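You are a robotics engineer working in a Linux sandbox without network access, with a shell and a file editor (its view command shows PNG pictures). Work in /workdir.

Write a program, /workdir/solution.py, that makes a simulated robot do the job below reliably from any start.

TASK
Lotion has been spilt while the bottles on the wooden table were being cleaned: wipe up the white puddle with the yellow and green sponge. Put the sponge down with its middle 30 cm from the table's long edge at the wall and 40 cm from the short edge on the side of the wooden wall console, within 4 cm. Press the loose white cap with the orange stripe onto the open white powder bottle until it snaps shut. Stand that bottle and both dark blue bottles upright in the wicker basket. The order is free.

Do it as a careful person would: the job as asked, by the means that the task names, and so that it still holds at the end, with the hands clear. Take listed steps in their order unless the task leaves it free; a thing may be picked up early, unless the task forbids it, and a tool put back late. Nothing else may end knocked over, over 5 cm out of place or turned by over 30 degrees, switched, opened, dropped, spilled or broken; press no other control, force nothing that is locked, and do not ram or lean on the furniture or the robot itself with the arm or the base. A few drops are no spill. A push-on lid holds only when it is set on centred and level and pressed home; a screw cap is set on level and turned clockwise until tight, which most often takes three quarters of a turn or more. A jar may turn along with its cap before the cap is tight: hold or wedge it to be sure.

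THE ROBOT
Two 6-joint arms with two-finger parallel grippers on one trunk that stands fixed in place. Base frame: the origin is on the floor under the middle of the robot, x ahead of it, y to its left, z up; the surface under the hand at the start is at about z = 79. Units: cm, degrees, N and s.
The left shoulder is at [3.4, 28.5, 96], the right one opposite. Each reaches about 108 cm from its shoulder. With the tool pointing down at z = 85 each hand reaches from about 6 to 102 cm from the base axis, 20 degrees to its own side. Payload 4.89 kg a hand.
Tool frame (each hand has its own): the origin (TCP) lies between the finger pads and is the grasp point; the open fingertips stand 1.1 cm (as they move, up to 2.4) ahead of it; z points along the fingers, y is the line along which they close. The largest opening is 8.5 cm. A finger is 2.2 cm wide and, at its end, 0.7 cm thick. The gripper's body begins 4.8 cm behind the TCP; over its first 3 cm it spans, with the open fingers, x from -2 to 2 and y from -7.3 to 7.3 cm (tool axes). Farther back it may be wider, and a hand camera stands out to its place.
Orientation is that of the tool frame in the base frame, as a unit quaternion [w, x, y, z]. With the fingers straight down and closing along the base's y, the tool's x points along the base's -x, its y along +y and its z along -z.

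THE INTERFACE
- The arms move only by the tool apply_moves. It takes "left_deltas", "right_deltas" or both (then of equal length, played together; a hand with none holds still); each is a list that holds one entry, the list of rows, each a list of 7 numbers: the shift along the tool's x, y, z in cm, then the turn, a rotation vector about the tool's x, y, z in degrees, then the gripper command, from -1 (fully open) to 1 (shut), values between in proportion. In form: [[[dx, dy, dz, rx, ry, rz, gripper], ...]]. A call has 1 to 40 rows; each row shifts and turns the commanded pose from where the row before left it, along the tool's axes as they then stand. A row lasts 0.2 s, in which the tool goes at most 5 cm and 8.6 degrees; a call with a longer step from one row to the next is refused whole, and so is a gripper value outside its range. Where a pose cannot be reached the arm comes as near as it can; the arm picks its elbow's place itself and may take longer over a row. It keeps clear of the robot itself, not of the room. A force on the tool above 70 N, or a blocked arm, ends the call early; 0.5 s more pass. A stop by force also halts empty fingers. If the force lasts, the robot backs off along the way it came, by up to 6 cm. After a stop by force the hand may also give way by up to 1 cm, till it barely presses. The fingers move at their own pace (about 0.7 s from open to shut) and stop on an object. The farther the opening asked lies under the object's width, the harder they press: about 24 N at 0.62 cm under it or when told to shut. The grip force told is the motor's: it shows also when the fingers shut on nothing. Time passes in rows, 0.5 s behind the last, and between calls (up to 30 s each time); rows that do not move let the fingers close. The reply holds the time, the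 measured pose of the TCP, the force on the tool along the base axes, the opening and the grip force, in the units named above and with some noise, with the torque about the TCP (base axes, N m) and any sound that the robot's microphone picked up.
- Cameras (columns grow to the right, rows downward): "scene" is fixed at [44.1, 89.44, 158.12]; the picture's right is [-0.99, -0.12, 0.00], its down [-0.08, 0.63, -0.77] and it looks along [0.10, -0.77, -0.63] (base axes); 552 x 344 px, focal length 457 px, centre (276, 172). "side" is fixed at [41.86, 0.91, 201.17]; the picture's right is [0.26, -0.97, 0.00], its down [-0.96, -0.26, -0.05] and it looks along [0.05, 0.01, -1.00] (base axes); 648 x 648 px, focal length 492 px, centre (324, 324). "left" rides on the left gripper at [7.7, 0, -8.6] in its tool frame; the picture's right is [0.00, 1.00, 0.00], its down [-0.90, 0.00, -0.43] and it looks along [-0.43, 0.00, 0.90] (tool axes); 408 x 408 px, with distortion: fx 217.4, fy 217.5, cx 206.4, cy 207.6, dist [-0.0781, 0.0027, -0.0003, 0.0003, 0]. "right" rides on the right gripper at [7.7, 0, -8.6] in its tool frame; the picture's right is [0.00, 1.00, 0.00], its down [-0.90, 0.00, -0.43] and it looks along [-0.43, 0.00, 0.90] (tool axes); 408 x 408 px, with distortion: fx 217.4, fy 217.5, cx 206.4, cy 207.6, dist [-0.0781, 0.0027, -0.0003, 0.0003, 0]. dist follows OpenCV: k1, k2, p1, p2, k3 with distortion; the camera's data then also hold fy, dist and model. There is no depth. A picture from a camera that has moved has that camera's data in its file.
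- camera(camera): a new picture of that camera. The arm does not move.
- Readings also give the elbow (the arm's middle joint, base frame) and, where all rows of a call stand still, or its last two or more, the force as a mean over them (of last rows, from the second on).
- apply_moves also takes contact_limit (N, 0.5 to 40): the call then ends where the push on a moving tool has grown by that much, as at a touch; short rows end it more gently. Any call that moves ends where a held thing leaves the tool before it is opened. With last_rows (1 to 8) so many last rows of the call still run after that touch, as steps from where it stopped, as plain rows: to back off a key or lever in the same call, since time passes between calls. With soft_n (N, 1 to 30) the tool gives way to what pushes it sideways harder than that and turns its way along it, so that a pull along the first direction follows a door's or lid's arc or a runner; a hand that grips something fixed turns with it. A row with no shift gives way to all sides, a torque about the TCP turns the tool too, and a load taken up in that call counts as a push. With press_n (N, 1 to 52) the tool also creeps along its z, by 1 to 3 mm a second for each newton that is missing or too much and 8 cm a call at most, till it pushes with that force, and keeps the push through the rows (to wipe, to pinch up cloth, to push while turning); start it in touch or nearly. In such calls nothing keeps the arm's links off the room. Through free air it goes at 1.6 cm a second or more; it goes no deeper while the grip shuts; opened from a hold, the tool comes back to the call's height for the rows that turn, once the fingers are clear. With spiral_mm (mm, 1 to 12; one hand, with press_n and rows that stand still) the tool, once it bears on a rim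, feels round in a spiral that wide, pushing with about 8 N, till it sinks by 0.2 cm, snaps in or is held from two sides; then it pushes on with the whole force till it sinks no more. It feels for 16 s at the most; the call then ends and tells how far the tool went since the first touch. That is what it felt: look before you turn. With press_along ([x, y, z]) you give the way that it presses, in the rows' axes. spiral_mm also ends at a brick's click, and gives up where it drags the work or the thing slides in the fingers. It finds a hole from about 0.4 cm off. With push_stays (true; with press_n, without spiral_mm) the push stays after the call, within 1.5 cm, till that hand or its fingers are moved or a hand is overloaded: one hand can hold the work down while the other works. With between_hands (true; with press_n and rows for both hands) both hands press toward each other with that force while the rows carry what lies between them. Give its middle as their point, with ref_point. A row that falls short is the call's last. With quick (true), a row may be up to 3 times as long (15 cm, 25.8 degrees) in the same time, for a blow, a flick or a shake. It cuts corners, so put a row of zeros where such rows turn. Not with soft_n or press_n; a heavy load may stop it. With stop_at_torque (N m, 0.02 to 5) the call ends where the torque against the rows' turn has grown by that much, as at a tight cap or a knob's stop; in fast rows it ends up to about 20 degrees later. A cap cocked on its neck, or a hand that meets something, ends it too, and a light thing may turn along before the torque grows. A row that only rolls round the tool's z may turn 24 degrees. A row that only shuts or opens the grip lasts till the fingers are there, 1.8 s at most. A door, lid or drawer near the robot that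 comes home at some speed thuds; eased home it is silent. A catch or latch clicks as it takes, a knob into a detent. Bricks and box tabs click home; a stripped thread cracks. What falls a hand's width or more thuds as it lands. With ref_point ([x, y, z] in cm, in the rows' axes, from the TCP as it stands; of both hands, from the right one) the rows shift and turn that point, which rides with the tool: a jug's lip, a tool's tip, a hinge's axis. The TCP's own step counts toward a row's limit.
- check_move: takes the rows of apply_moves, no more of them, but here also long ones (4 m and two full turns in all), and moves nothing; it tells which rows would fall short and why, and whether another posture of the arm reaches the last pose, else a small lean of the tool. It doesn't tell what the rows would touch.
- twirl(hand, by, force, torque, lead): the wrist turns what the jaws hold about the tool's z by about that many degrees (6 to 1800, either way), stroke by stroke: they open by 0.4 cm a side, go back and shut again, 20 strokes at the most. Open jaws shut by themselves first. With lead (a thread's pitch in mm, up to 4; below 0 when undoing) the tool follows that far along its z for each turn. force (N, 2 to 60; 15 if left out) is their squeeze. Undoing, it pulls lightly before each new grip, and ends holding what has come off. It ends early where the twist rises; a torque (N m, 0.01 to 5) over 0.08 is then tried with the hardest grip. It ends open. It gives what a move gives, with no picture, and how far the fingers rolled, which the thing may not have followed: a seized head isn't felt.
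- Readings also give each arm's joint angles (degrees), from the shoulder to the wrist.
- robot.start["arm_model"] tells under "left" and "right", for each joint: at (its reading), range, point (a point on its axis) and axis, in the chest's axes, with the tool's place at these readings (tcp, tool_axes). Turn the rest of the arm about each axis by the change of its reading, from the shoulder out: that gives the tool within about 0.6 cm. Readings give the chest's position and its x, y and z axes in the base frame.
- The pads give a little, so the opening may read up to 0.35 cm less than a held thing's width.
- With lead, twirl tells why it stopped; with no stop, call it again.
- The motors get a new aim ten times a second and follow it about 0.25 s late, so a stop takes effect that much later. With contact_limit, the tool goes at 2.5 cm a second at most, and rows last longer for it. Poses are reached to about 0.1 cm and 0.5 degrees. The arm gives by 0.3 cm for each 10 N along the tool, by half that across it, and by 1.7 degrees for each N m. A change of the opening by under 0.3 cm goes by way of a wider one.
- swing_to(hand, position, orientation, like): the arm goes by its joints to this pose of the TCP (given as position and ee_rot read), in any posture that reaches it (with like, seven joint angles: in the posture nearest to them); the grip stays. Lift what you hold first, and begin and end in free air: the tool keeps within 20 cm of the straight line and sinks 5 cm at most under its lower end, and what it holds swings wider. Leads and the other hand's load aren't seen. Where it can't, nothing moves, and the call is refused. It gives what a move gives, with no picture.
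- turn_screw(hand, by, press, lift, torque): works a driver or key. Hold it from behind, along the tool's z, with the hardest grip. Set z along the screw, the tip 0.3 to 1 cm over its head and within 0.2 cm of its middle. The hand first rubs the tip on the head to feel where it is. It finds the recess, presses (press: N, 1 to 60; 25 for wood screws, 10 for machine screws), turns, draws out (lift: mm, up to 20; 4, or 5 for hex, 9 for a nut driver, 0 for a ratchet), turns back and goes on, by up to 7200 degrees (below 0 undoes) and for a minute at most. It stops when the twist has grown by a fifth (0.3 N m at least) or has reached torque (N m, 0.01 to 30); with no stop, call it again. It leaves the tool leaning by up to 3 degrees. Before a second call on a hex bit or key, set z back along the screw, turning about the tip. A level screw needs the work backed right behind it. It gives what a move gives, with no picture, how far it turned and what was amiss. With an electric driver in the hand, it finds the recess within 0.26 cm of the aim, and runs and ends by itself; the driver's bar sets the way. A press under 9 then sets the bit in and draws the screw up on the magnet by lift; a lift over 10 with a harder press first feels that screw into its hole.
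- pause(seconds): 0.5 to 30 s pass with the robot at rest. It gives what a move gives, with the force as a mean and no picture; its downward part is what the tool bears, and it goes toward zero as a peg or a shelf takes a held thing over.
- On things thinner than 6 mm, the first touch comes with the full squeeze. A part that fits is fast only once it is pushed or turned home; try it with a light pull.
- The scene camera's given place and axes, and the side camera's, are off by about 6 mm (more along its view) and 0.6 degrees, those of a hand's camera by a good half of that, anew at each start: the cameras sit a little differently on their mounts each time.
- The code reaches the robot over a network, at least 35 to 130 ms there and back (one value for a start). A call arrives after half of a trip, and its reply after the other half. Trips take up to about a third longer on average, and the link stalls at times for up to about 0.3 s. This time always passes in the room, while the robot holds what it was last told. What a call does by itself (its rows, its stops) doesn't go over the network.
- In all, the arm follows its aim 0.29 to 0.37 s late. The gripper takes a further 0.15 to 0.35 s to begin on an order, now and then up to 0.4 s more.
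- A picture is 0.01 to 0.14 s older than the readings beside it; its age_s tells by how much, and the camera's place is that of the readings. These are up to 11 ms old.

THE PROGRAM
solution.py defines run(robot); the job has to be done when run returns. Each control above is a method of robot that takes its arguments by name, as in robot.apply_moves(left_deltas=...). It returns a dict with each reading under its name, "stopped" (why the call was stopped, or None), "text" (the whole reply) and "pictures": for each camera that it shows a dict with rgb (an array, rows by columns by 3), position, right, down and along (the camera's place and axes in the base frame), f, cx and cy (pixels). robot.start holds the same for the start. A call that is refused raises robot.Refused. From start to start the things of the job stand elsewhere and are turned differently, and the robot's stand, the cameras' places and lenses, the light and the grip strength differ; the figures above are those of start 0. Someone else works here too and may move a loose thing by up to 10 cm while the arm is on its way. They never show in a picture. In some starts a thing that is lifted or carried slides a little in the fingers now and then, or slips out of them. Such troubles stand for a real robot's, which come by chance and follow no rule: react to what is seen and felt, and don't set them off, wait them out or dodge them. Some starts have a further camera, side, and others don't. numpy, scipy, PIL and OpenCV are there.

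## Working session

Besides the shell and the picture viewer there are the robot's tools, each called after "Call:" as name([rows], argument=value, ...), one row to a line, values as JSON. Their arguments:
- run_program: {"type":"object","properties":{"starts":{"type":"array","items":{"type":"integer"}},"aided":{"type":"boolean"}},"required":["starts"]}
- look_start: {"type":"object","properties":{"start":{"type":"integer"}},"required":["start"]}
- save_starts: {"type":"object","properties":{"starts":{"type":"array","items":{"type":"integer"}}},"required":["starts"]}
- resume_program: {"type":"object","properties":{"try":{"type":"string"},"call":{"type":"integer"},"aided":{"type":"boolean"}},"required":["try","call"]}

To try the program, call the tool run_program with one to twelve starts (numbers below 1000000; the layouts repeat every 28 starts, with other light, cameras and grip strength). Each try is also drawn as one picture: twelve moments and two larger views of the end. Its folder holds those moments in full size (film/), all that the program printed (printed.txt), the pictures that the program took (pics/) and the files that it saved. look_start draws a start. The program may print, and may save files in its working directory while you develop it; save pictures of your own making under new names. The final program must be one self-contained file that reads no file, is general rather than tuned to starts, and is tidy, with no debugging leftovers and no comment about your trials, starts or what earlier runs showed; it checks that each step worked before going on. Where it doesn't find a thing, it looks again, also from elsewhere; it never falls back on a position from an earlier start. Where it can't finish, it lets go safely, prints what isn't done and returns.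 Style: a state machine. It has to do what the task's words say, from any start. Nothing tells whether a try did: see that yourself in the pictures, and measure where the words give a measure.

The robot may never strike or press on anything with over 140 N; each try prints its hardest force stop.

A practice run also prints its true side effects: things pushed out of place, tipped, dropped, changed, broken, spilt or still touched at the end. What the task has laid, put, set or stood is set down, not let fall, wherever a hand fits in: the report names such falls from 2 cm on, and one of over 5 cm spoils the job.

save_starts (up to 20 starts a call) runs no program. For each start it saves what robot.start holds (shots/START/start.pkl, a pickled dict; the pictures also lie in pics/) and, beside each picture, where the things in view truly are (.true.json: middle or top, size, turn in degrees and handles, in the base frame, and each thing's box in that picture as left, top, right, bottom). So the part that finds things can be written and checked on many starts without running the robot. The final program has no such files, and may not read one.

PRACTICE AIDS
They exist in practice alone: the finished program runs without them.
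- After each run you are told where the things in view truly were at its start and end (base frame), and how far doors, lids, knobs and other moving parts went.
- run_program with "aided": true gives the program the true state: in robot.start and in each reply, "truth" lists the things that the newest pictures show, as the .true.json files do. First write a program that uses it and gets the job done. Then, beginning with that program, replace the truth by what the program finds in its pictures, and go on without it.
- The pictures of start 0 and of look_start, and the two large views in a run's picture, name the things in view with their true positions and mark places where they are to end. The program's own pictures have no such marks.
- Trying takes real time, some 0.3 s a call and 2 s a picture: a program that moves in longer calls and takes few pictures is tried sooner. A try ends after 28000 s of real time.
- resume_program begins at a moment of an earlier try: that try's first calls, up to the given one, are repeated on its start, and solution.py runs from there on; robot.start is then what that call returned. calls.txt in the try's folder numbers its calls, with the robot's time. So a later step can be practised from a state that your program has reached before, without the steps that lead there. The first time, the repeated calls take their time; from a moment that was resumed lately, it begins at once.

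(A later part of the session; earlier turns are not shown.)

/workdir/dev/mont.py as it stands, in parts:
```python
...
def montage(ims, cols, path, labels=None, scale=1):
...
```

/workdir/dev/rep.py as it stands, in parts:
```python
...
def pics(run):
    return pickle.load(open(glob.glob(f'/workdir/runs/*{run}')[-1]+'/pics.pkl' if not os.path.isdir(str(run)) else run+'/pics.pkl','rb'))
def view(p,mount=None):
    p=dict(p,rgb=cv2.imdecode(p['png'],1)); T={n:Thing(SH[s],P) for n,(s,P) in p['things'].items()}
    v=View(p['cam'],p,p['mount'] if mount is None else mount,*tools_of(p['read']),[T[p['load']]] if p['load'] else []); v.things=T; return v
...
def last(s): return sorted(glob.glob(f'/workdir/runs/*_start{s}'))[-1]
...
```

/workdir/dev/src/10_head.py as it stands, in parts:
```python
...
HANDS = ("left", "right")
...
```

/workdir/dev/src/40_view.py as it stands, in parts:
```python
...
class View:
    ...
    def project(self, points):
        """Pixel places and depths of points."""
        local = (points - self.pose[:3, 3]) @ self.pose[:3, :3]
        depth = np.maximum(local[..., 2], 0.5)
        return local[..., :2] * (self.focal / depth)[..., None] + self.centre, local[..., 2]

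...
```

```bash
cd /workdir/dev; cat src/60_plan.py src/70_body.py
```

```text
# ------------------------------------------------------------------ planning

Load = namedtuple("Load", "name shape hold")
Grasp = namedtuple("Grasp", "cost hand pose width")
Placing = namedtuple("Placing", "cost hand pose")
HAND_BALLS = np.array([[0, 0, -1, 5.5], [0, 0, -7, 7.5], [7.5, 0, -10, 3.5], [0, 0, -12, 5.5]])
APPROACH, LIFT = 7.0, 3.0
SPONGE_GAP = 4.3
ROW_SHIFT, ROW_TURN, ROW_JOINT = 4.4, 7.5, 11.0


def grips(shape):
    """Ways to take a shape, in its own frame: (height, azimuth, tilt, width, cost)."""
    if shape is SPONGE:
        spots = [(2.8, azimuth, 6.4, 0.0) for azimuth in (0, 180)]
    elif shape is CAP:
        spots = [(3.2, azimuth, 4.1, 0.0) for azimuth in (0, 180)]
    elif shape is BLUE:
        spots = [(17.5, azimuth, 4.1, 0.0) if abs(wrap(azimuth, 180)) < 20 else (18.4, azimuth, 4.0, 0.5)
                 for azimuth in range(0, 360, 15)]
    else:
        height = 11.3 if shape is POWDER else 12.0
        spots = [(height, azimuth + skew, 4.1, abs(skew) / 12)
                 for azimuth in (0, 180) for skew in (0, -12, 12, -24, 24)]
        spots += [(height, azimuth, 7.0, 2.5) for azimuth in (90, 270)]
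    level = 30.0 if shape in (SPONGE, CAP) else 1.0
    return [(height, azimuth, tilt, width, cost + level * (tilt / 55) ** 2 + (tilt < 0))
            for height, azimuth, width, cost in spots for tilt in (0, 15, 30, 45, 55, 65, -20, -40)]


def backed(poses, distance):
    """Tool poses drawn back along their own z."""
    return poses @ frame(np.eye(3), [0, 0, -distance])


def raised(poses, height):
    return frame(np.eye(3), height * UP) @ poses


class Planner:
    """Finds grasps, places and paths that keep the arm clear of everything in the world."""

    def __init__(self, world, tools):
        self.world, self.tools = world, tools
        self.random = np.random.default_rng(0)

    def park(self, hand):
        """A pose out of the other arm's way, from which the hand's camera sees the table."""
        places = np.array([[38, 70, 122], [45, 66, 124], [52, 64, 128], [50, 58, 136], [44, 50, 140]])
        poses = tool_pose(places * [1, SIDE[hand], 1], np.full(len(places), -40.0 * SIDE[hand]), 10.0)
        far_off = tool_pose([30.0, -80.0 * SIDE[hand], 120.0], 0.0)
        return poses[np.argmax(np.minimum(self.slack(hand, poses, other=far_off), 1.5))]

    def slack(self, hand, poses, gap=OPEN, load=None, target=None, skip=None, other=None):
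        """For each pose, the room (cm) beyond the least that is allowed; -inf where it is out of reach.

        The fingers may come close to the target and the load may touch it; the skipped thing does not count.
        """
        _, good, links = solve_arm(hand, poses)
        out = np.full(len(poses), -np.inf)
        if not good.any():
            return out
        world, poses = self.world, poses[good]
        centres, radii = link_balls(links)
        centres = centres[good]
        fingers = apply(poses, gripper_points(round(gap, 1)))
        skip = (load.name if load else skip,)
        if world.clutter is None:
            rooms = [fingers[..., 2] - TABLE_Z - TALLEST]
        else:
            rooms = [np.minimum(world.distance(centres, skip, 12.0), world.table.distance(centres)) - radii - 1.0,
                     world.distance(fingers, skip + (target,)) - 0.6, 4 * (world.table.distance(fingers + 0.3 * UP) - 0.4)]
        if target is not None:
            rooms.append(4 * (world.things[target].distance(fingers) - 0.2))
        balls = HAND_BALLS
        if load:
            skin = apply(poses @ load.hold, load.shape.skin)
            rooms += [world.distance(skin, skip + (target,)) - 0.3, world.table.distance(skin + 3 * UP) - 0.3,
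                      np.where(skin[..., 2] < TABLE_Z - 1, -1.0, 3.0)]
            axis = apply(load.hold, np.outer([0.2, 0.5, 0.8], UP) * load.shape.height)
            balls = np.vstack([balls, np.append(axis, np.full((3, 1), 4.5), 1)])
        own = apply(poses, balls[:, :3])
        apart = np.linalg.norm(own[:, :, None] - centres[:, None, :20], axis=-1) - balls[:, 3, None] - radii[:20]
        rooms.append(apart.min(2) - 1.0)
        idle = other_hand(hand)
        other = self.tools[idle] if other is None else other
        their, their_radii = link_balls(solve_arm(idle, other[None])[2])
        their = np.vstack([their[0], apply(other, HAND_BALLS[:, :3]), *world.fixed_cameras.values()])
        their_radii = np.concatenate([their_radii, HAND_BALLS[:, 3], np.ones(len(world.fixed_cameras))])
        apart = np.linalg.norm(np.concatenate([centres, own], 1)[:, :, None] - their, axis=-1)
        rooms.append((apart - their_radii).min(2) - np.append(radii, balls[:, 3]) - 3.0)
        out[good] = np.min([room.min(1) for room in rooms], 0)
        return out

    @staticmethod
    def strain(hand, poses):
        """A cost that grows toward the joints' limits."""
        joints = solve_arm(hand, poses)[0]
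        spare = np.minimum(joints - JOINT_LOW, JOINT_HIGH - joints)
        return (np.maximum(1 - spare / 25, 0) ** 2).sum(1) * 2 + (joints[:, 5] / 200) ** 2

    def sweep(self, hand, stages, cost, limit):
        """Rank candidates that each pass through several stages (poses, options of slack) of a move."""
        alive = np.ones(len(cost), bool)
        for poses, _ in stages:
            alive &= solve_arm(hand, poses)[1]
        cost = cost + np.max([self.strain(hand, poses) for poses, _ in stages], 0)
        order, ranked = np.flatnonzero(alive)[np.argsort(cost[alive])], []
        other = self.park(other_hand(hand))
        for start in range(0, len(order), 40):
            batch, least = order[start:start + 40], 3.0
            for poses, options in stages:
                if len(batch):
                    least = np.minimum(least, self.slack(hand, poses[batch], other=other, **options))
                    batch, least = batch[least >= 0], least[least >= 0]
            ranked += [(cost[k] + 0.8 * max(2.2 - room, 0) ** 2, k) for k, room in zip(batch, np.atleast_1d(least))]
            if len(ranked) >= limit and sorted(ranked)[limit - 1][0] <= cost[order[start:start + 41][-1]] + 0.3:
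                break
        return sorted(ranked)[:limit]

    def grasps(self, name, hands=HANDS, ways=None, limit=12):
        """Ways to take a thing and lift it, the best first."""
        thing = self.world.things[name]
        height, azimuth, tilt, width, cost = np.array(ways or grips(thing.shape)).T
        poses = thing.pose @ tool_pose(np.outer(height, UP), azimuth, tilt)
        stages = [(backed(poses, distance), dict(target=name)) for distance in (0, 0.4 * APPROACH, APPROACH)]
        stages.append((raised(poses, LIFT), dict(gap=5.0, skip=name)))
        return sorted((Grasp(total, hand, poses[k], width[k])
                       for hand in hands for total, k in self.sweep(hand, stages, cost, limit)),
                      key=lambda grasp: grasp.cost)

    def hover(self, shape, spot):
        """How high over its spot a load waits for the last look: clear of the basket's rim, if it is to go in."""
        inside = self.world.in_basket(Thing(shape, spot))
        return max(TABLE_Z + BASKET.height + 2.5 - spot[2, 3] if inside else 0, 4.0)

    def placings(self, hand, load, width, spots, limit=1):
        """Tool poses that set the load down at one of the spots (poses, costs) and can leave it there."""
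        if not len(spots[0]):
            return []
        poses, opening = spots[0] @ inverse(load.hold), release_gap(width)
        hover = self.hover(load.shape, spots[0][0])
        onto = "powder bottle" if spots[0][0][2, 3] > TABLE_Z + SHOULDER - 1 and load.shape is CAP else None
        stages = [(raised(poses, share * hover), dict(gap=width, load=load, target=onto))
                  for share in (0, 0.3, 0.65, 1)]
        stages += [(backed(poses, distance), dict(gap=opening, skip=load.name, target=onto))
                   for distance in (0, APPROACH)]
        return [Placing(total, hand, poses[k]) for total, k in self.sweep(hand, stages, spots[1], limit)]

    def transfer(self, name, spots):
        """The best grasp from which the thing can be set down at one of the spots, with the whole cost."""
        thing, best = self.world.things[name], (np.inf, None)
        for grasp in self.grasps(name):
            if grasp.cost >= best[0]:
                break
            load = Load(name, thing.shape, inverse(grasp.pose) @ thing.pose)
            for placing in self.placings(grasp.hand, load, grasp.width, spots):
                best = min(best, (grasp.cost + placing.cost, grasp), key=lambda pair: pair[0])
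        return best

    def stroke(self, hand, load, patch):
        """Tool poses at the corners of a wipe over these points, or None.

        A puddle is crossed in three lanes; a small patch is covered by the sponge and rubbed to and fro.
        """
        best = (np.inf, None)
        for yaw in range(0, 360, 15):
            along, across = flat(yaw), flat(yaw + 90)
            u, v = patch @ along, patch @ across
            middle = np.array([u.min() + u.max(), v.min() + v.max()]) / 2
            if len(patch) * SPILL_STEP ** 2 > 6:
                reach, lane = np.ptp(u) / 2 + SPONGE.half[0], max(np.ptp(v) / 2 - 0.8, 1.2)
                corners = [(-reach - 0.8, 0), (reach - 1, 0), (reach - 1, lane), (-reach, lane), (-reach, -lane),
                           (reach - 2, -lane)]
            else:
                corners = [(0, 0), (2.5, 0), (-2.5, 0), (0, 1), (0, -1), (0, 0)]
            poses = np.array([resting(SPONGE, *(a * along + b * across)[:2], yaw) for a, b in middle + corners])
            poses = poses @ inverse(load.hold)
            between = np.vstack([poses, (poses[1:] + poses[:-1]) / 2, raised(poses, 4)])
            room = self.slack(hand, between, SPONGE_GAP, load).min()
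            cost = (self.strain(hand, poses).max() + max(3 - room, 0) + 0.5 * np.ptp(v)
                    + abs(wrap(yaw - self.world.things[load.name].yaw)) / 200)
            if room > -0.3 and cost < best[0]:
                best = (cost, poses)
        return best[1]

    def route(self, hand, goal, gap=OPEN, load=None, start=None, other=None):
        """Poses, one for each row, that lead to the goal through free air; None if no way is found."""
        start = self.tools[hand] if start is None else start
        first, last = polar(hand, start), polar(hand, goal)
        last[3] = first[3] + wrap(last[3] - first[3])
        ends = self.slack(hand, np.array([start, goal]), gap, load, other=other)
        best = (np.inf, None)
        for count, corners in enumerate(self.detours(first, last)):
            if count >= 24 and best[1] is not None:
                break
            knots = np.vstack([np.linspace(a, b, int(stride(a, b) * 2.5) + 2)[:-1]
                               for a, b in zip(corners, corners[1:])] + [corners[-1]])
            poses = cartesian(hand, knots)
            joints, good, _ = solve_arm(hand, poses)
            gone = np.append(0, np.cumsum(np.maximum(stride(knots[:-1], knots[1:]),
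                                                     np.abs(np.diff(joints, axis=0)).max(1) / ROW_JOINT)))
            if not good[gone > 0.5].all() or np.diff(gone).max() > 2.5 or gone[-1] >= best[0]:
                continue
            room = self.slack(hand, poses, gap, load, other=other)
            room[~good] = 0
            if (room < np.minimum(0, np.minimum(ends[0] - 0.3 + 0.2 * gone, ends[1] - 0.1 + gone[-1] - gone))).any():
                continue
            cost = gone[-1] + len(corners) + 1.5 * np.trapezoid(np.maximum(3 - room, 0) ** 2, gone)
            if cost < best[0]:
                best = (cost, (knots, gone, room))
        return None if best[1] is None else cartesian(hand, paced(*best[1], 0.75 if load else 1.0))

    def detours(self, first, last):
        """Corner lists of paths to try: straight, over the top, and then by way of random places."""
        others = last - [0, 0, 0, 360 * np.sign(last[3] - first[3]), 0, 0]
        for end in (last, others):
            yield [first, end]
        for rise, radius, end in itertools.product((0, 6, 12, 19, 27), (110, 85), (last, others)):
            height = min(first[2], end[2]) + rise if rise else max(first[2], end[2])
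            yield [first] + [np.array([min(p[0], radius), p[1], max(p[2], height), *p[3:]]) for p in (first, end)] + [end]
        for _ in range(500):
            end = last if self.random.random() < 0.7 else others
            vias = [p + [-self.random.uniform(0, 6), 0, self.random.uniform(0, 20), 0, 0, 0] for p in (first, end)]
            middle = first + (end - first) * self.random.random(6)
            middle[[0, 2]] = self.random.uniform(35, 85), self.random.uniform(100, 135)
            yield [first, vias[0], middle, vias[1], end]


def release_gap(width):
    return min(width + 2.6, OPEN)


def polar(hand, pose):
    """A tool pose as radius and bearing from the arm's base, height, azimuth, tilt and roll."""
    offset = pose[:3, 3] - arm_base(hand)
    return np.array([np.hypot(*offset[:2]), heading(offset), pose[2, 3], *tool_angles(pose)])


def cartesian(hand, knots):
    radius, bearing, height, azimuth, tilt, roll = knots.T
    level = arm_base(hand)[:2] + radius[:, None] * turn(2, bearing)[:, :2, 0]
    return tool_pose(np.append(level, height[:, None], 1), azimuth, tilt, roll)


def stride(a, b):
    """How many rows at full pace lie between polar poses."""
    d = b - a
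    shift = np.sqrt(d[..., 0] ** 2 + (np.radians(d[..., 1]) * np.maximum(a[..., 0], b[..., 0])) ** 2 + d[..., 2] ** 2)
    return np.maximum(shift / ROW_SHIFT, np.linalg.norm(d[..., 3:], axis=-1) / ROW_TURN)


def paced(knots, gone, room, top):
    """One knot for each row: slow at the ends, in corners and where there is little room."""
    keep = np.append(True, np.diff(gone) > 1e-6)
    knots, gone, room = knots[keep], gone[keep], room[keep]
    if len(knots) < 3:
        return knots[-1:]
    steps = np.diff(gone)
    ways = np.diff(knots, axis=0) * [1, 1.2, 1, 0.3, 0.4, 0.4]
    ways /= np.linalg.norm(ways, axis=1, keepdims=True)
    pace = np.clip(0.3 + 0.15 * room, 0.25, top)
    pace[1:-1] = np.minimum(pace[1:-1], np.clip((ways[1:] * ways[:-1]).sum(1), 0.45, 1) ** 2)
    pace[[0, -1]] = 0.15
    pace = np.sqrt((pace ** 2 + 0.4 * np.abs(gone[:, None] - gone)).min(1))
    time = np.append(0, np.cumsum(2 * steps / (pace[1:] + pace[:-1])))
    ticks = np.linspace(0, time[-1], int(np.ceil(time[-1])) + 1)[1:]
    return np.stack([np.interp(ticks, time, column) for column in knots.T], 1)


def basket_spots(world, name):
    """Poses for a bottle standing in the basket, with costs that leave room for the others."""
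    basket, shape = world.things["basket"], world.things[name].shape
    inside = [basket.local(thing.middle)[0] for other, thing in world.things.items()
              if other != name and world.in_basket(thing)]
    x, y, yaw = (g.ravel() for g in np.meshgrid([-9.5, -8, -4.5, -1.5, 0, 1.5, 4.5, 8, 9.5], [-2.5, 0, 2.5],
                                                np.arange(0, 360, 15)))
    cost = 0.5 * np.minimum(np.abs(x), np.abs(np.abs(x) - 9)) + 0.1 * np.abs(y) + 0.6 * np.cos(np.radians(yaw)) ** 2
    if shape is not BLUE:
        cost += 0.1 * np.abs(x)
    for taken in inside:
        cost += np.maximum(8.5 - np.abs(x - taken), 0)
    return basket.pose @ frame(turn(2, yaw), np.stack([x, y, 0 * x + BASKET_FLOOR], 1)), cost


def table_spots(world, name, near, rest="upright"):
    """Poses for a thing on the open table, with costs that grow with the distance from a point."""
    shape, corners = world.things[name].shape, world.table.outline()
    places = level_grid(corners.min(0), corners.max(0), 4.0).reshape(-1, 3).astype(float)
    room = np.minimum(world.distance(places + 0.4 * UP, (name,), 14.0), world.table.inset(places))
    room = np.minimum(room, np.linalg.norm(places[:, None] - world.spill, axis=2).min(1, initial=20.0))
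    cost = 0.04 * np.linalg.norm((places - near)[:, :2], axis=1) + 0.4 * np.maximum(13 - room, 0)
    cost[(room < 6) | np.array([world.ground(place) > TABLE_Z for place in places])] = np.inf
    chosen = [k for k in np.argsort(cost)[:40] if cost[k] < np.inf]
    return (np.array([resting(shape, *places[k, :2], yaw, rest) for k in chosen for yaw in range(0, 360, 30)]),
            np.repeat(cost[chosen], 12))


def sponge_spots(world, rest="upright"):
    """Poses for the sponge at its goal."""
    return np.array([resting(SPONGE, *world.table.sponge_goal[:2], yaw, rest) for yaw in range(0, 360, 15)]), np.zeros(24)


def seats(bottle):
    """The two poses of the cap, home on this bottle."""
    return bottle.pose @ frame(turn(2, np.array([0.0, 180.0])), SHOULDER * UP), np.zeros(2)


# ------------------------------------------------------------------ moving

class Body:
    """Plays moves on the robot and keeps its latest readings."""

    def __init__(self, robot, world):
        self.robot, self.world = robot, world
        self.tools, self.gaps, self.sounds = {}, {}, []
        self.hand, self.load = None, None
        self.note(robot.start)
        self.aims, self.openings = dict(self.tools), dict(self.gaps)
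        self.planner = Planner(world, self.tools)

    def note(self, reply):
        self.reply = reply
        for hand in HANDS:
            rotation = Rotation.from_quat(np.roll(reply[hand + "_ee_rot"], -1)).as_matrix()
            self.tools[hand] = frame(rotation, reply[hand + "_position"])
            self.gaps[hand] = reply[hand + "_finger_gap"]
        self.sounds += re.findall("snap|pop|thud", str(reply.get("heard", "")))
        if self.load:
            self.hold(self.hand, self.load)

    def hold(self, hand, load):
        self.hand, self.load = hand, load
        self.world.things[load.name] = Thing(load.shape, self.tools[hand] @ load.hold)

    def load_of(self, hand):
        return self.load if hand == self.hand else None

    def force(self, hand):
        return np.array(self.reply.get(hand + "_mean force", self.reply[hand + "_force"]), float)

    def gripping(self):
        return self.gaps[self.hand] > 1.0 and self.reply[self.hand + "_grip_force"] > 1.5

    def play(self, hand, poses, still=0, **options):
        """Run through the poses, one a row; tells why the move stopped, or None."""
        aims = [self.aims[hand], *poses]
        aims += aims[-1:] * still
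        steps = [inverse(a) @ b for a, b in zip(aims, aims[1:])]
        grip = float(np.clip(1 - 2 * self.openings[hand] / OPEN, -1, 1))
        rows = np.array([[*step[:3, 3], *Rotation.from_matrix(step[:3, :3]).as_rotvec(True), grip] for step in steps])
        for part in np.array_split(np.arange(len(rows)), (len(rows) + 39) // 40):
            self.note(self.robot.apply_moves(**{hand + "_deltas": [rows[part].tolist()]}, **options))
            stopped = self.reply["stopped"]
            self.aims[hand] = self.tools[hand] if stopped or "press_n" in options else aims[part[-1] + 1]
            if self.load and not self.gripping():
                lost, self.load = self.load, None
                raise Dropped(lost.name)
            if stopped:
                return stopped
        return None

    def lines(self, hand, corners, pace=1.0, still=0, **options):
        """Go straight from corner to corner at that many cm a row."""
        poses = []
        for start, goal in zip([self.aims[hand], *corners], corners):
            shift = goal[:3, 3] - start[:3, 3]
            spin = Rotation.from_matrix(start[:3, :3].T @ goal[:3, :3]).as_rotvec(True)
            count = int(max(np.linalg.norm(shift) / pace, np.linalg.norm(spin) / min(3 * pace, ROW_TURN))) + 1
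            poses += [frame(start[:3, :3] @ rotation_of(spin * k / count), start[:3, 3] + shift * k / count)
                      for k in range(1, count + 1)]
        return self.play(hand, poses, still, **options)

    def line(self, hand, goal, pace=1.0, still=0, **options):
        return self.lines(hand, [goal], pace, still, **options)

    def settle(self, hand, goal, within):
        """Make up for the arm's give till the tool is that close to the goal."""
        for _ in range(4):
            distance, angle = gulf(self.tools[hand], goal)
            if distance < within and angle < 8 * within:
                return
            if distance > 4 or angle > 12:
                raise Trouble("the arm fell short")
            self.line(hand, self.aims[hand] @ inverse(self.tools[hand]) @ goal, still=1)

    def travel(self, hand, goal, within=0.7):
        """Go to the goal through free air, with whatever the hand holds."""
        if (gulf(self.tools[hand], goal) < [0.5, 1.0]).all():
            return
        gap = max(self.gaps[hand], self.openings[hand])
        poses = self.planner.route(hand, goal, gap, self.load_of(hand), self.aims[hand])
        if poses is None:
            raise Trouble("no free way for the %s arm" % hand)
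        if self.play(hand, poses, still=1):
            raise Trouble("the %s arm was stopped on its way" % hand)
        self.settle(hand, goal, within)

    def park(self, hand):
        self.travel(hand, self.planner.park(hand))

    def set_gap(self, hand, opening):
        """Open or shut the fingers with the arm at rest."""
        if abs(opening - self.openings[hand]) > 0.2:
            self.openings[hand] = opening
            self.play(hand, [], still=1)

    def let_go(self):
        """Open the fingers round the load and draw them off it."""
        hand, self.load = self.hand, None
        self.set_gap(hand, release_gap(self.gaps[hand]))
        self.line(hand, backed(self.aims[hand], APPROACH), 1.0)
```

```bash
cd /workdir/dev; cat src/75_eyes.py src/80_job.py; cat debug.py build.py rep.py ed.py
```

```text
# ------------------------------------------------------------------ seeing

WANTED = {"basket": BASKET, "blue bottle": BLUE, "other blue bottle": BLUE, "green bottle": GREEN,
          "powder bottle": POWDER, "cap": CAP, "sponge": SPONGE}
FALLEN = {BLUE: ("flat", "edge"), POWDER: ("flat", "edge"), CAPPED: ("flat", "edge"), GREEN: ("flat",),
          CAP: ("flat", "inverted"), SPONGE: ("flat",), BASKET: ()}
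GOOD_FIT = 0.62


def viewpoint(hand, place, azimuth, tilt):
    """Tool pose that puts the left hand's camera at this place, or the right one's at its mirror image."""
    pose = tool_pose(np.array(place) * [1, SIDE[hand], 1], azimuth * SIDE[hand], tilt)
    return pose @ frame(np.eye(3), -CAMERA_IN_TOOL)


class Eyes:
    """Takes pictures and keeps the world in step with them."""

    def __init__(self, robot, world, body):
        self.robot, self.world, self.body = robot, world, body
        self.fixed = ["scene", "side"]
        self.mounts = {camera: np.zeros(6) for camera in (*HANDS, *self.fixed)}
        self.shapes = dict(WANTED)
        self.calibrated = False

    def snap(self, *cameras):
        body, views = self.body, []
        carried = [self.world.things[body.load.name]] if body.load else []
        for camera in cameras:
            try:
                picture = self.robot.camera(camera=camera)["pictures"][camera]
            except self.robot.Refused:
                self.fixed.remove(camera)
                continue
            if camera not in HANDS:
                self.world.fixed_cameras[camera] = np.array(picture["position"], float)
            views.append(View(camera, picture, self.mounts[camera], body.tools, body.gaps, carried))
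        return views

    def look(self, hand):
        """Fresh pictures from the hand and the fixed cameras, with the world brought up to date."""
        views = self.snap(*self.fixed, hand)
        self.update(views)
        return views

    def update(self, views):
        """Follow the things that are no longer where they were; one that cannot be followed is a Trouble."""
        world = self.world
        for name in [name for name in world.things if not (self.body.load and name == self.body.load.name)]:
            thing, others = world.things[name], world.others(name)
            rating = rate(thing, views, world, others)
            if rating.count < 25 or rating.share >= GOOD_FIT:
                continue
            found, better = search(thing.shape, views, world, others, near=(thing.middle, 16))
            if better.share >= max(GOOD_FIT, rating.share + 0.15) and better.count >= 25:
                world.things[name] = found
            elif missing(thing, views, world, others):
                raise Trouble("the %s is not where it was" % name)

    def sharpen(self, name, views):
        """Refine a thing at rest on close pictures."""
        world = self.world
        world.things[name] = fit(world.things[name], views, world, world.others(name), ON_GROUND / 4)

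    def check_load(self, views):
        """Find how the load sits in the fingers now."""
        body, world = self.body, self.world
        tool, thing, others = body.tools[body.hand], world.things[body.load.name], world.others(body.load.name)
        across = np.cross(tool[:3, 1], thing.pose[:3, 2])
        axes = np.stack([across / np.linalg.norm(across), tool[:3, 1], thing.pose[:3, 2]], 1)
        found = fit(thing, views, world, others, IN_HAND, axes, held=True)
        body.hold(body.hand, body.load._replace(hold=inverse(tool) @ found.pose))
        return rate(found, views, world, others, held=True)

    def survey(self, round_number):
        """Look over the whole table from many sides, each round from other places, and find everything anew."""
        body, views = self.body, []
        shift = np.array([[0, 0, 0], [-4, 9, 3], [-3, -7, -2]][round_number % 3])
        for hand in HANDS:
            body.set_gap(hand, OPEN)
            body.park(hand)
        for hand in HANDS:
            for place, azimuth, tilt in (((40, 27, 137), 0, -12), ((64, 22, 132), 0, 8), ((75, 20, 124), -60, -5),
                                         ((79, 48, 128), -90, 0)):
                pose = viewpoint(hand, place + shift, azimuth, tilt)
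                if body.planner.slack(hand, pose[None])[0] > 0:
                    body.travel(hand, pose)
                    views += self.snap(hand)
            body.park(hand)
        views += self.snap(*HANDS, *self.fixed)
        self.interpret(views)
        return views

    def interpret(self, views):
        world = self.world
        world.table = world.table if self.calibrated else find_table(views)
        if world.table is None:
            raise Trouble("the table was not found")
        if not self.calibrated:
            self.find_all([view for view in views if view.by_hand], 0.4, fallen=False)
            calibrate([(name, views) for name in world.things], self.mounts, world)
            for camera in list(self.fixed):
                own = [view for view in views if view.name == camera]
                ratings = [rate(thing, own, world, world.others(name)) for name, thing in world.things.items()]
                if sum(r.share * r.count for r in ratings) < 0.5 * sum(r.count for r in ratings):
                    self.fixed.remove(camera)
            for view in views:
                view.masks.clear()
            world.table = find_table(views) or world.table
        views = [view for view in views if view.by_hand or view.name in self.fixed]
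        self.find_all(views, GOOD_FIT - 0.1, fallen=True)
        puddle = find_puddle(views, world)
        if len(puddle) * SPILL_STEP ** 2 > 2:
            world.spill = puddle
        map_clutter(views, world)
        self.calibrated = True

    def find_all(self, views, least, fallen):
        """Keep the things that the pictures bear out, and search the whole table for the others."""
        world = self.world
        for name, thing in list(world.things.items()):
            if rate(thing, views, world, world.others(name)).share < 0.75:
                del world.things[name]
        for name, shape in self.shapes.items():
            if name not in world.things:
                thing, rating = search(shape, views, world, world.others())
                if fallen and rating.share < 0.75 and FALLEN[shape]:
                    thing, rating = max((thing, rating), search(shape, views, world, world.others(), FALLEN[shape]),
                                        key=lambda pair: pair[1].share)
                if rating.share >= least:
                    world.things[name] = thing


# ------------------------------------------------------------------ the job

Task = namedtuple("Task", "name state spots delay")
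BOTTLES = ("powder bottle", "blue bottle", "other blue bottle")
TRIES, STEPS = 5, 150
FEW_DROPS = 0.8


def patches(points):
    """The points in groups that one rub can cover, the largest first; a puddle stays in one piece."""
    groups = fcluster(linkage(points, "single"), 1.0, "distance") if len(points) > 1 else np.ones(len(points), int)
    pieces = sorted((points[groups == k] for k in np.unique(groups)), key=len, reverse=True)
    merged = []
    for piece in pieces:
        near = [k for k, other in enumerate(merged) if np.linalg.norm(other.mean(0) - piece.mean(0)) < 2.5]
        if near:
            merged[near[0]] = np.vstack([merged[near[0]], piece])
        else:
            merged.append(piece)
    return merged


class Job:
    """The state machine: each state does one step, checks it and returns the next state."""

    def __init__(self, robot):
        self.world = World()
        self.body = Body(robot, self.world)
        self.eyes = Eyes(robot, self.world, self.body)
        self.planner = self.body.planner
        self.task, self.grasp = None, None
        self.tries = Counter()
        self.surveys, self.surveys_in_vain = 0, 0
        self.just_surveyed, self.wiped, self.puddle = False, False, None

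    def run(self):
        state = self.survey
        for _ in range(STEPS):
            try:
                state = state()
            except (Trouble, self.body.robot.Refused) as trouble:
                print("Trouble:", trouble)
                state = self.recover
            if state is None:
                break
        self.finish()

    # ---- what is left to do

    @property
    def capped(self):
        return self.eyes.shapes["powder bottle"] is CAPPED

    def stowed(self, name):
        thing = self.world.things.get(name)
        return thing is not None and thing.upright and self.world.in_basket(thing)

    def sponge_laid(self):
        sponge = self.world.things.get("sponge")
        return sponge is not None and np.linalg.norm((sponge.middle - self.world.table.sponge_goal)[:2]) < 2.0

    def undone(self):
        """What the task still asks for, in words."""
        if self.world.table is None:
            return ["everything, since the table was not found"]
        checks = [(self.stowed(name), "standing the %s in the basket" % name) for name in BOTTLES]
        checks += [(self.capped, "capping the powder bottle"), (self.wiped, "wiping up the puddle"),
                   (self.sponge_laid(), "putting the sponge in its place")]
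        return [words for done, words in checks if not done]

    def tasks(self):
        """The steps that can be taken now; one with a delay comes first only if it is much easier."""
        world, things, tasks = self.world, self.world.things, []
        for name in BOTTLES:
            if name in things and "basket" in things and not self.stowed(name):
                nearness = -min(np.linalg.norm((things[name].middle - arm_base(hand))[:2]) for hand in HANDS)
                tasks.append(Task(name, self.put, functools.partial(basket_spots, world, name),
                                  0 if name == "powder bottle" else 12 + nearness / 12))
        if "cap" in things and self.stowed("powder bottle"):
            tasks.append(Task("cap", self.cap, lambda: seats(things["powder bottle"]), -3))
        if "sponge" in things and (len(world.spill) or not self.sponge_laid()):
            tasks.append(Task("sponge", self.wipe, functools.partial(sponge_spots, world), 30))
        return [task for task in tasks if self.tries[task.name, task.state] < TRIES]

    # ---- the states

    def survey(self):
        self.surveys += 1
        self.surveys_in_vain += 1
        if self.surveys_in_vain > 4:
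            return None
        self.eyes.survey(self.surveys - 1)
        self.just_surveyed = True
        if self.surveys_in_vain < 3 and any(name not in self.world.things for name in self.eyes.shapes):
            return self.survey
        return self.choose

    def choose(self):
        best = (np.inf, None, None)
        for task in sorted(self.tasks(), key=lambda task: task.delay):
            if task.delay < best[0]:
                cost, grasp = self.planner.transfer(task.name, task.spots())
                best = min(best, (cost + task.delay, task, grasp), key=lambda plan: plan[0])
        _, self.task, self.grasp = best
        if self.task is None:
            return None if self.just_surveyed and not self.undone() else self.survey
        self.tries[self.task.name, self.task.state] += 1
        self.just_surveyed, self.surveys_in_vain = False, 0
        return self.take

    def take(self):
        body, eyes, things = self.body, self.eyes, self.world.things
        name, hand, pose = self.task.name, self.grasp.hand, self.grasp.pose
        hold = inverse(pose) @ things[name].pose
        body.park(other_hand(hand))
        body.set_gap(hand, OPEN)
        body.travel(hand, backed(pose, APPROACH))
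        eyes.sharpen(name, eyes.look(hand))
        planned, pose = pose, things[name].pose @ inverse(hold)
        way_in = np.array([backed(pose, share * APPROACH) for share in (0, 0.4, 0.8)])
        if max(gulf(planned, pose) / [1.5, 12]) > 1 or self.planner.slack(hand, way_in, target=name).min() < -0.4:
            self.tries[name, self.task.state] -= 0.5
            return self.choose
        body.line(hand, way_in[2])
        if body.line(hand, pose, 0.5, still=1, contact_limit=6):
            body.line(hand, way_in[2])
            raise Trouble("the fingers met something on their way to the %s" % name)
        body.settle(hand, pose, 0.15)
        if missing(things[name], eyes.snap(hand), self.world, self.world.others(name)):
            body.line(hand, way_in[2])
            raise Trouble("the %s is not between the fingers" % name)
        body.set_gap(hand, SPONGE_GAP if name == "sponge" else 0.0)
        hold = inverse(body.tools[hand]) @ things[name].pose
        hold[1, 3] -= (hold @ np.append(things[name].local(pose[:3, 3]) * UP, 1))[1]
        body.hold(hand, Load(name, things[name].shape, hold))
        if not body.gripping() or (name != "sponge" and not -0.7 < body.gaps[hand] - self.grasp.width < 1.6):
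            body.let_go()
            raise Trouble("the %s was not gripped" % name)
        return self.task.state

    def lift(self):
        body = self.body
        body.line(body.hand, raised(body.aims[body.hand], LIFT), 0.75)

    def put(self):
        """Carry the load to one of the task's spots and set it down there."""
        self.lift()
        self.set_down(self.task.spots)
        return self.choose

    def set_down(self, spots):
        body, eyes, world = self.body, self.eyes, self.world
        hand, name, shape = body.hand, body.load.name, body.load.shape
        for _ in range(4):
            placings = self.planner.placings(hand, body.load, body.gaps[hand], spots())
            if not placings:
                raise Trouble("there is no place for the %s" % name)
            spot = placings[0].pose @ body.load.hold
            hover = self.planner.hover(shape, spot)
            body.travel(hand, raised(placings[0].pose, hover))
            before = [thing.middle for thing in world.others(name)]
            eyes.check_load(eyes.look(hand))
            pose = spot @ inverse(body.load.hold)
            way_down = np.array([raised(pose, share * hover) for share in (0, 0.3, 0.65, 1)])
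            if (np.abs(np.subtract(before, [thing.middle for thing in world.others(name)])).max(initial=0) < 1
                    and self.planner.slack(hand, way_down, body.gaps[hand], body.load).min() > -0.3):
                break
        else:
            raise Trouble("the place for the %s does not hold still" % name)
        body.line(hand, way_down[-1])
        touched = body.line(hand, raised(pose, -2.0), 0.5, contact_limit=3.5)
        if not touched or body.tools[hand][2, 3] - pose[2, 3] > 2.0:
            body.line(hand, way_down[-1])
            raise Trouble("the %s did not come to rest where it should" % name)
        body.let_go()
        world.things[name] = Thing(shape, spot)
        eyes.sharpen(name, eyes.look(hand))

    def cap(self):
        """Line the cap up with the neck, feel it on and press it home."""
        body, eyes, world = self.body, self.eyes, self.world
        hand, name = body.hand, "powder bottle"
        self.lift()
        for _ in range(3):
            placings = self.planner.placings(hand, body.load, body.gaps[hand], self.task.spots())
            if not placings:
                raise Trouble("the cap cannot be brought onto the bottle")
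            aside = np.array([raised(placings[0].pose, height) @ frame(np.eye(3), [-shift, 0, 0])
                              for height in (5, 8, 11) for shift in (6, 4)])
            room = self.planner.slack(hand, aside, body.gaps[hand], body.load)
            body.travel(hand, aside[np.argmax(np.minimum(room, 1.5))])
            before = world.things[name]
            views = eyes.look(hand)
            eyes.check_load(views)
            eyes.sharpen(name, views)
            if max(gulf(before.pose, world.things[name].pose) / [1.0, 12]) < 1:
                break
        seat = min(self.task.spots()[0], key=lambda spot: gulf(spot, world.things["cap"].pose)[1])
        body.travel(hand, raised(seat @ inverse(body.load.hold), 3.0))
        for offset in [np.zeros(3)] + [0.3 * flat(angle) for angle in range(0, 360, 60)]:
            pose = shifted(seat @ inverse(body.load.hold), offset)
            body.line(hand, raised(pose, 2.4))
            body.settle(hand, raised(pose, 2.4), 0.06)
            body.line(hand, raised(body.aims[hand], -3.4), 0.25, contact_limit=5)
            if body.tools[hand][2, 3] - pose[2, 3] < 1.1:
                break
        else:
            raise Trouble("the cap does not go over the neck")
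        body.sounds.clear()
        body.play(hand, [], still=12, press_n=18, press_along=(-body.tools[hand][2, :3]).tolist())
        if body.sounds[-1:] != ["snap"]:
            body.line(hand, raised(pose, 4), 0.5)
            raise Trouble("the cap did not snap")
        body.let_go()
        del world.things["cap"], eyes.shapes["cap"]
        eyes.shapes[name] = CAPPED
        world.things[name] = Thing(CAPPED, world.things[name].pose)
        return self.choose

    def wipe(self):
        """Wipe over the spill, look, go over what is left, and put the sponge in its place."""
        world = self.world
        self.lift()
        for round_number in range(6):
            if not len(world.spill):
                break
            self.puddle = world.spill.mean(0) if self.puddle is None else self.puddle
            for patch in patches(world.spill)[:5]:
                self.rub(patch)
            traces = self.inspect()
            self.wiped = len(traces) * SPILL_STEP ** 2 < FEW_DROPS
            world.spill = traces[:0] if self.wiped and round_number >= 2 else traces
        self.set_down(self.task.spots)
        return self.choose

    def rub(self, patch):
        body, hand = self.body, self.body.hand
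        corners = self.planner.stroke(hand, body.load, patch)
        if corners is None:
            return
        body.travel(hand, raised(corners[0], 3))
        if not body.line(hand, raised(corners[0], -1.5), 0.4, contact_limit=3):
            raise Trouble("the sponge did not reach the table")
        depth = body.tools[hand][2, 3] - corners[0][2, 3] - 0.5
        if body.lines(hand, raised(corners, depth), 0.7):
            raise Trouble("the wipe was stopped")
        self.lift()

    def inspect(self):
        """What is left round the place of the puddle, looking past the sponge from several places."""
        body, hand, radius = self.body, self.body.hand, 18
        azimuth = tool_angles(body.tools[hand])[0]
        traces = seen = False
        for change in (0, 45, -45, 90, -90, 135, -135, 180):
            poses = np.array([tool_pose(self.puddle + 29 * UP + ahead * flat(azimuth + change), azimuth + change)
                              for ahead in (-1, 9, 19)])
            for pose in poses[self.planner.slack(hand, poses, SPONGE_GAP, body.load) > 1]:
                body.travel(hand, pose)
                pale, clear, grid = find_traces(self.eyes.snap(hand)[0], self.world, self.puddle, radius)
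                traces, seen = traces | pale, seen | clear
            if np.any(seen) and seen[np.linalg.norm(grid - self.puddle, axis=-1) < radius - 5].mean() > 0.85:
                return grid[traces]
        raise Trouble("the wiped place could not be seen")

    def recover(self):
        """Get rid of the load, if any, and look at everything again."""
        body = self.body
        if body.load:
            name = body.load.name
            self.tries[name, self.recover] += 1
            if self.tries[name, self.recover] > 2 * TRIES:
                return None
            self.set_down(functools.partial(table_spots, self.world, name, self.world.things[name].middle))
        return self.survey

    def finish(self):
        for hand in HANDS:
            try:
                self.body.park(hand)
            except (Trouble, self.body.robot.Refused) as trouble:
                print("Trouble:", trouble)
        undone = self.undone()
        print("Not done: %s." % "; ".join(undone) if undone else "The job is done.")


def run(robot):
    Job(robot).run()


# ================================================================== DEV ONLY
import pickle as _pk, time as _time, traceback as _tb
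_log = open("log.txt", "w")
def _say(*a): print(*a, file=_log, flush=True)
def _r(x, n=2): return np.round(np.asarray(x, float), n).tolist()
class _Spy:
    def __init__(s, robot):
        s._r, s.start, s.Refused, s.pics, s.n, s.last, s.job, s.truth = robot, robot.start, robot.Refused, [], 0, robot.start, None, None
    def camera(s, camera):
        r = s._r.camera(camera=camera); s.n += 1
        p = dict(r["pictures"][camera]); p.update(cam=camera, tag=s.n, truth=r.get("truth"), read={k: v for k, v in s.last.items() if k not in ("pictures", "truth", "text", "arm_model")})
        ok, p["png"] = cv2.imencode(".png", p.pop("rgb"))
        j = s.job
        p["things"] = {n: (t.shape.name, t.pose) for n, t in j.world.things.items()}; p["mount"] = j.eyes.mounts[camera].copy(); p["load"] = j.body.load and j.body.load.name
        s.pics.append(p); s.truth = (s.truth if s.pics[-2:][0]["tag"] == s.n - 1 and s.truth else []) + (r.get("truth") or [])
        _say(s.n, "pic", camera, len(s.pics) - 1)
        return r
    def apply_moves(s, **k):
        r = s.last = s._r.apply_moves(**k); s.n += 1
        h = "left" if "left_deltas" in k else "right"
        _say(s.n, r["time"], h[0], len(k[h + "_deltas"][0]), r[h + "_position"], "F", r.get(h + "_mean force", r[h + "_force"]), "gap", r[h + "_finger_gap"], r[h + "_grip_force"],
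             {a: b for a, b in k.items() if "deltas" not in a} or "", (r["stopped"] or "")[:110], r.get("heard", ""))
        return r
def _errs(job, names):
    T = job.body.robot.truth or []
    for n in names:
        t = job.world.things.get(n)
        if t is None: _say("   ", n, "MISSING"); continue
        size = {BLUE: 7.7, POWDER: 7.3, CAPPED: 7.3, CAP: 7.0, BASKET: 34.0, GREEN: 7.4}.get(t.shape)
        c = [x for x in T if "centre" in x and (x.get("size", [0])[0] == size or (t.shape is SPONGE and x["name"] == "sponge"))]
        m = t.pose[:3, 3] + t.pose[:3, 2] * {BLUE: 9.4, CAPPED: 7.35, GREEN: 8.7}.get(t.shape, t.shape.half[2])
        e = ""
        if c:
            x = min(c, key=lambda x: np.linalg.norm(m - x["centre"])); e = f"err {_r(m - x['centre'])} yaw {wrap(t.yaw - x.get('yaw', t.yaw), 180):.0f} truetilt {x.get('tilt')}"
        _say("   ", n, _r(t.middle, 1), f"yaw {t.yaw:.0f} lean {t.lean:.1f}", e)
def _wrap(cls, name, after=None, show=True):
    f = getattr(cls, name)
    def g(self, *a, **k):
        if show: _say("==", name, self.task.name if cls is Job and self.task else "")
        try: out = f(self, *a, **k)
        except Trouble as t: _say("!!", name, t); raise
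        if after: after(self, out, *a)
        return out
    g.__name__ = name; setattr(cls, name, g)
for _n in ("survey", "take", "put", "cap", "wipe", "recover", "right", "turn_over"):
    if hasattr(Job, _n): _wrap(Job, _n)
_wrap(Job, "choose", lambda s, o: s.task and _say("   plan", s.task.name, s.task.state.__name__, s.grasp.hand, _r(s.grasp.cost, 1), _r(tool_angles(s.grasp.pose), 0), s.grasp.width), False)
_wrap(Eyes, "interpret", lambda s, o, v: (_errs(s.robot.job, s.shapes), _say("    table", _r(s.world.table.pose[:2, 3]), "spill", len(s.world.spill), s.fixed, {k: _r(m, 1) for k, m in s.mounts.items() if k in HANDS})), False)
_wrap(Eyes, "sharpen", lambda s, o, n, v: _errs(s.robot.job, [n]), False)
_wrap(Eyes, "check_load", lambda s, o, v: (_say("    load", o), _errs(s.robot.job, [s.body.load.name])), False)
_wrap(Job, "inspect", lambda s, o, *a: _say("    traces", len(o), len(o) and _r(o.mean(0), 1)), False)
def run(robot):
    spy = _Spy(robot); job = spy.job = Job(spy); t0 = _time.process_time()
    try:
        if "HOOK" in globals(): HOOK(job)
        else: job.run()
    finally:
        _pk.dump(spy.pics, open("pics.pkl", "wb")); print("calls", spy.n, "t", spy.last["time"], "cpu", round(_time.process_time() - t0))
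import sys; from data import source
s=source()
if 'final' not in sys.argv:
    s+=open('/workdir/dev/debug.py').read()
    for f in sys.argv[1:]: s+=open('/workdir/dev/'+f).read()
open('/workdir/solution.py','w').write(s); compile(s,'solution.py','exec'); print(len(s.splitlines()),'lines')
"replay helpers: pictures of a run"
from data import *
exec(source(75))
SH={s.name:s for s in (CAP,POWDER,CAPPED,BLUE,GREEN,SPONGE,BASKET)}
def pics(run):
    return pickle.load(open(glob.glob(f'/workdir/runs/*{run}')[-1]+'/pics.pkl' if not os.path.isdir(str(run)) else run+'/pics.pkl','rb'))
def view(p,mount=None):
    p=dict(p,rgb=cv2.imdecode(p['png'],1)); T={n:Thing(SH[s],P) for n,(s,P) in p['things'].items()}
    v=View(p['cam'],p,p['mount'] if mount is None else mount,*tools_of(p['read']),[T[p['load']]] if p['load'] else []); v.things=T; return v
def overlay(v,things=None,gamma=0.7):
    im=(255*(v.rgb/255.)**gamma).astype(np.uint8)
    for t in (things if things is not None else v.things.values()):
        for q in outline(v,t)[1]: cv2.circle(im,(int(q[0]+.5),int(q[1]+.5)),1,(255,0,0),-1)
    return im
def last(s): return sorted(glob.glob(f'/workdir/runs/*_start{s}'))[-1]
if __name__=='__main__':
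    P=pics(last(sys.argv[1])); idx=list(map(int,sys.argv[2:]))
    ims=[overlay(view(P[i])) for i in idx]
    ims=[cv2.resize(i,None,fx=448/max(i.shape),fy=448/max(i.shape),interpolation=cv2.INTER_AREA) for i in ims]
    montage(ims,min(4,len(ims)),'/workdir/dev/m1.png',idx)
import glob
def sub(n,a,b,cnt=1):
    f=glob.glob(f'/workdir/dev/src/{n}_*.py')[0]; s=open(f).read()
    assert a in s,('NOT FOUND',n,a[:60]); open(f,'w').write(s.replace(a,b) if cnt==0 else s.replace(a,b,cnt))
def between(n,a,b,new):
    f=glob.glob(f'/workdir/dev/src/{n}_*.py')[0]; s=open(f).read()
    i=s.index(a); j=s.index(b,i+1) if b else len(s); open(f,'w').write(s[:i]+new+s[j:])
```

```bash
cd /workdir; ls runs | tail -20; sed -n 1,200p runs/012_start108/log.txt | cut -c1-220 | sed -n 28,90p
```

```text
010_start100
010_start101
010_start102
010_start103
011_start100
011_start104
011_start105
011_start106
012_start107
012_start108
012_start109
012_start110
012_start111
012_start112
012_start113
012_start114
012_start115
012_start116
012_start117
012_start118
    other blue bottle [83.3, -17.3, 88.8] yaw -25 lean 0.0 err [-0.05, -0.02, 0.0] yaw -0 truetilt 0
    green bottle [83.5, 17.5, 88.4] yaw 90 lean 0.0 
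    powder bottle [78.7, -3.9, 86.4] yaw -154 lean 0.0 err [-0.04, 0.01, 0.05] yaw -0 truetilt 0
    cap [67.0, 7.0, 81.0] yaw 91 lean 0.0 
    sponge [43.8, -26.8, 80.6] yaw 74 lean 0.0 err [-0.05, -0.03, 0.0] yaw 0 truetilt None
    table [59.75, 10.25] spill 552 ['scene', 'side'] {'left': [-0.2, 0.4, 1.0, 0.0, 0.3, 0.1], 'right': [0.3, 0.0, 0.3, -0.5, -0.0, -0.3]}
   plan powder bottle put right 0.0 [26.0, -0.0, 0.0] 4.1
== take powder bottle
25 55.0 r 29 [78.61, -3.86, 97.24] F [0.2, 0.4, -1.1] gap 8.53 0.1   
26 pic scene 12
27 pic side 13
28 pic right 14
    powder bottle [78.6, -3.8, 86.4] yaw -154 lean 0.0 err [-0.11, 0.05, 0.05] yaw 0 truetilt 0
29 56.5 r 2 [78.61, -3.88, 95.85] F [0.7, 0.1, 0.1] gap 8.53 0.0   
30 59.8 r 13 [78.61, -3.87, 90.24] F [-0.7, -0.2, 0.7] gap 8.53 0.0 {'contact_limit': 6}  
31 pic right 15
32 62.5 r 1 [78.6, -3.86, 90.21] F [-0.06, -0.17, 0.05] gap 3.94 33.0   
== put powder bottle
33 64.3 r 5 [78.58, -3.84, 93.23] F [-0.1, 0.1, -1.6] gap 3.94 33.7   
34 70.2 r 25 [35.7, 9.75, 103.67] F [0.0, -0.8, -1.9] gap 3.87 33.2   
35 pic scene 16
36 pic side 17
37 pic right 18
    load Rating(share=np.float64(0.9342105263157895), count=71)
    powder bottle [35.7, 9.8, 99.4] yaw -152 lean 0.1 err [-0.05, -0.04, -0.4] yaw -2 truetilt 0
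38 71.6 r 2 [35.72, 9.68, 104.09] F [-1.0, 0.4, -1.4] gap 3.87 33.3   
39 78.0 r 30 [35.71, 9.75, 90.99] F [0.1, 0.9, -0.7] gap 3.87 32.6 {'contact_limit': 3.5} stopped in row 29 (right hand): the force on the tool changed by as much as was asked; the commanded pose now  
40 79.4 r 1 [35.72, 9.75, 90.95] F [-0.07, -0.08, -1.8] gap 6.51 0.1   
41 81.5 r 7 [35.68, 9.73, 97.95] F [0.0, 0.5, -2.0] gap 6.51 0.0   
42 pic scene 19
43 pic side 20
44 pic right 21
    powder bottle [34.5, 10.6, 87.2] yaw -150 lean 0.0 err [-0.28, -0.19, -7.45] yaw -6 truetilt 1
   plan cap cap right 0.1 [91.0, -0.0, 0.0] 4.1
== take cap
45 83.4 r 1 [35.68, 9.73, 97.96] F [-0.17, -0.05, -0.63] gap 8.52 0.1   
46 88.2 r 20 [66.93, 7.0, 89.19] F [-0.3, 0.0, -0.4] gap 8.52 0.0   
47 pic scene 22
48 pic side 23
49 pic right 24
!! take the powder bottle is not where it was
== recover cap
== survey cap
50 95.0 r 28 [38.1, -69.95, 122.07] F [-0.3, -1.1, 0.2] gap 8.52 0.1   
51 98.5 l 14 [41.82, 36.05, 130.03] F [-0.4, -0.2, -0.3] gap 8.53 0.1   
52 pic left 25
53 101.6 l 11 [68.92, 31.0, 127.46] F [0.3, 0.0, 1.1] gap 8.53 0.0   
54 pic left 26
55 105.1 l 13 [74.48, 23.03, 117.66] F [-0.6, 0.0, -0.1] gap 8.53 0.1   
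56 pic left 27
57 108.1 l 11 [75.12, 49.42, 122.38] F [-0.3, -0.3, 1.0] gap 8.53 0.2   
58 pic left 28
59 112.0 l 15 [38.1, 70.15, 122.0] F [0.3, -0.5, 0.1] gap 8.53 0.2   
60 115.5 r 14 [41.76, -35.95, 130.01] F [-0.2, -1.1, 0.5] gap 8.52 0.0   
61 pic right 29
62 118.6 r 11 [68.84, -30.95, 127.58] F [0.4, -0.8, 0.3] gap 8.52 0.0   
63 pic right 30
64 122.1 r 13 [74.53, -22.97, 117.81] F [0.4, -0.6, -0.1] gap 8.52 0.1   
65 pic right 31
66 125.1 r 11 [74.97, -49.33, 122.52] F [-0.5, 0.9, 0.1] gap 8.52 0.1   
67 pic right 32
68 129.0 r 15 [38.01, -70.07, 122.11] F [0.0, 0.6, 0.5] gap 8.52 0.0   
69 pic left 33
```

```bash
cd /workdir; ls runs/012_start108 runs/012_start108/film; sed -n 40,62p runs/012_start108/calls.txt | cut -c1-250
```

```text
runs/012_start108:
calls.txt
film
film.png
log.txt
pics
pics.pkl
printed.txt
solution.py

runs/012_start108/film:
00_0s.png
01_44s.png
02_70s.png
03_116s.png
04_145s.png
05_206s.png
06_239s.png
07_315s.png
08_393s.png
09_465s.png
10_519s.png
11_558s.png
40 79.4 s apply_moves
41 81.5 s apply_moves
42 81.6 s camera
43 81.7 s camera
44 81.8 s camera
45 83.4 s apply_moves
46 88.2 s apply_moves
47 88.2 s camera
48 88.3 s camera
49 88.4 s camera
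50 95.0 s apply_moves
51 98.5 s apply_moves
52 98.6 s camera
53 101.6 s apply_moves
54 101.7 s camera
55 105.1 s apply_moves
56 105.1 s camera
57 108.1 s apply_moves
58 108.2 s camera
59 112.0 s apply_moves
60 115.5 s apply_moves
61 115.6 s camera
62 118.6 s apply_moves
```

```bash
cd /workdir/dev; cat > crop.py <<'E'
from rep import *
P=pics(last(sys.argv[1])); ims=[]
for i in map(int,sys.argv[2:]):
    p=P[i]; rgb=cv2.imdecode(p['png'],1); v=view(p)
    im=(255*(rgb/255.)**0.6).astype(np.uint8)
    if p['cam'] not in HANDS:
        h='right' if p['read']['right_position'][2]<p['read']['left_position'][2] else 'left'
        c=v.project(np.array(p['read'][h+'_position']))[0].astype(int); r=50
        im=im[max(c[1]-r,0):c[1]+r,max(c[0]-r,0):c[0]+r]
    ims.append(cv2.resize(im,(512,512),interpolation=cv2.INTER_CUBIC))
montage(ims,min(3,len(ims)),'/workdir/dev/m1.png',sys.argv[2:])
E
python crop.py 108 15 18 21 16 19 22
```

```text
(no output)
```

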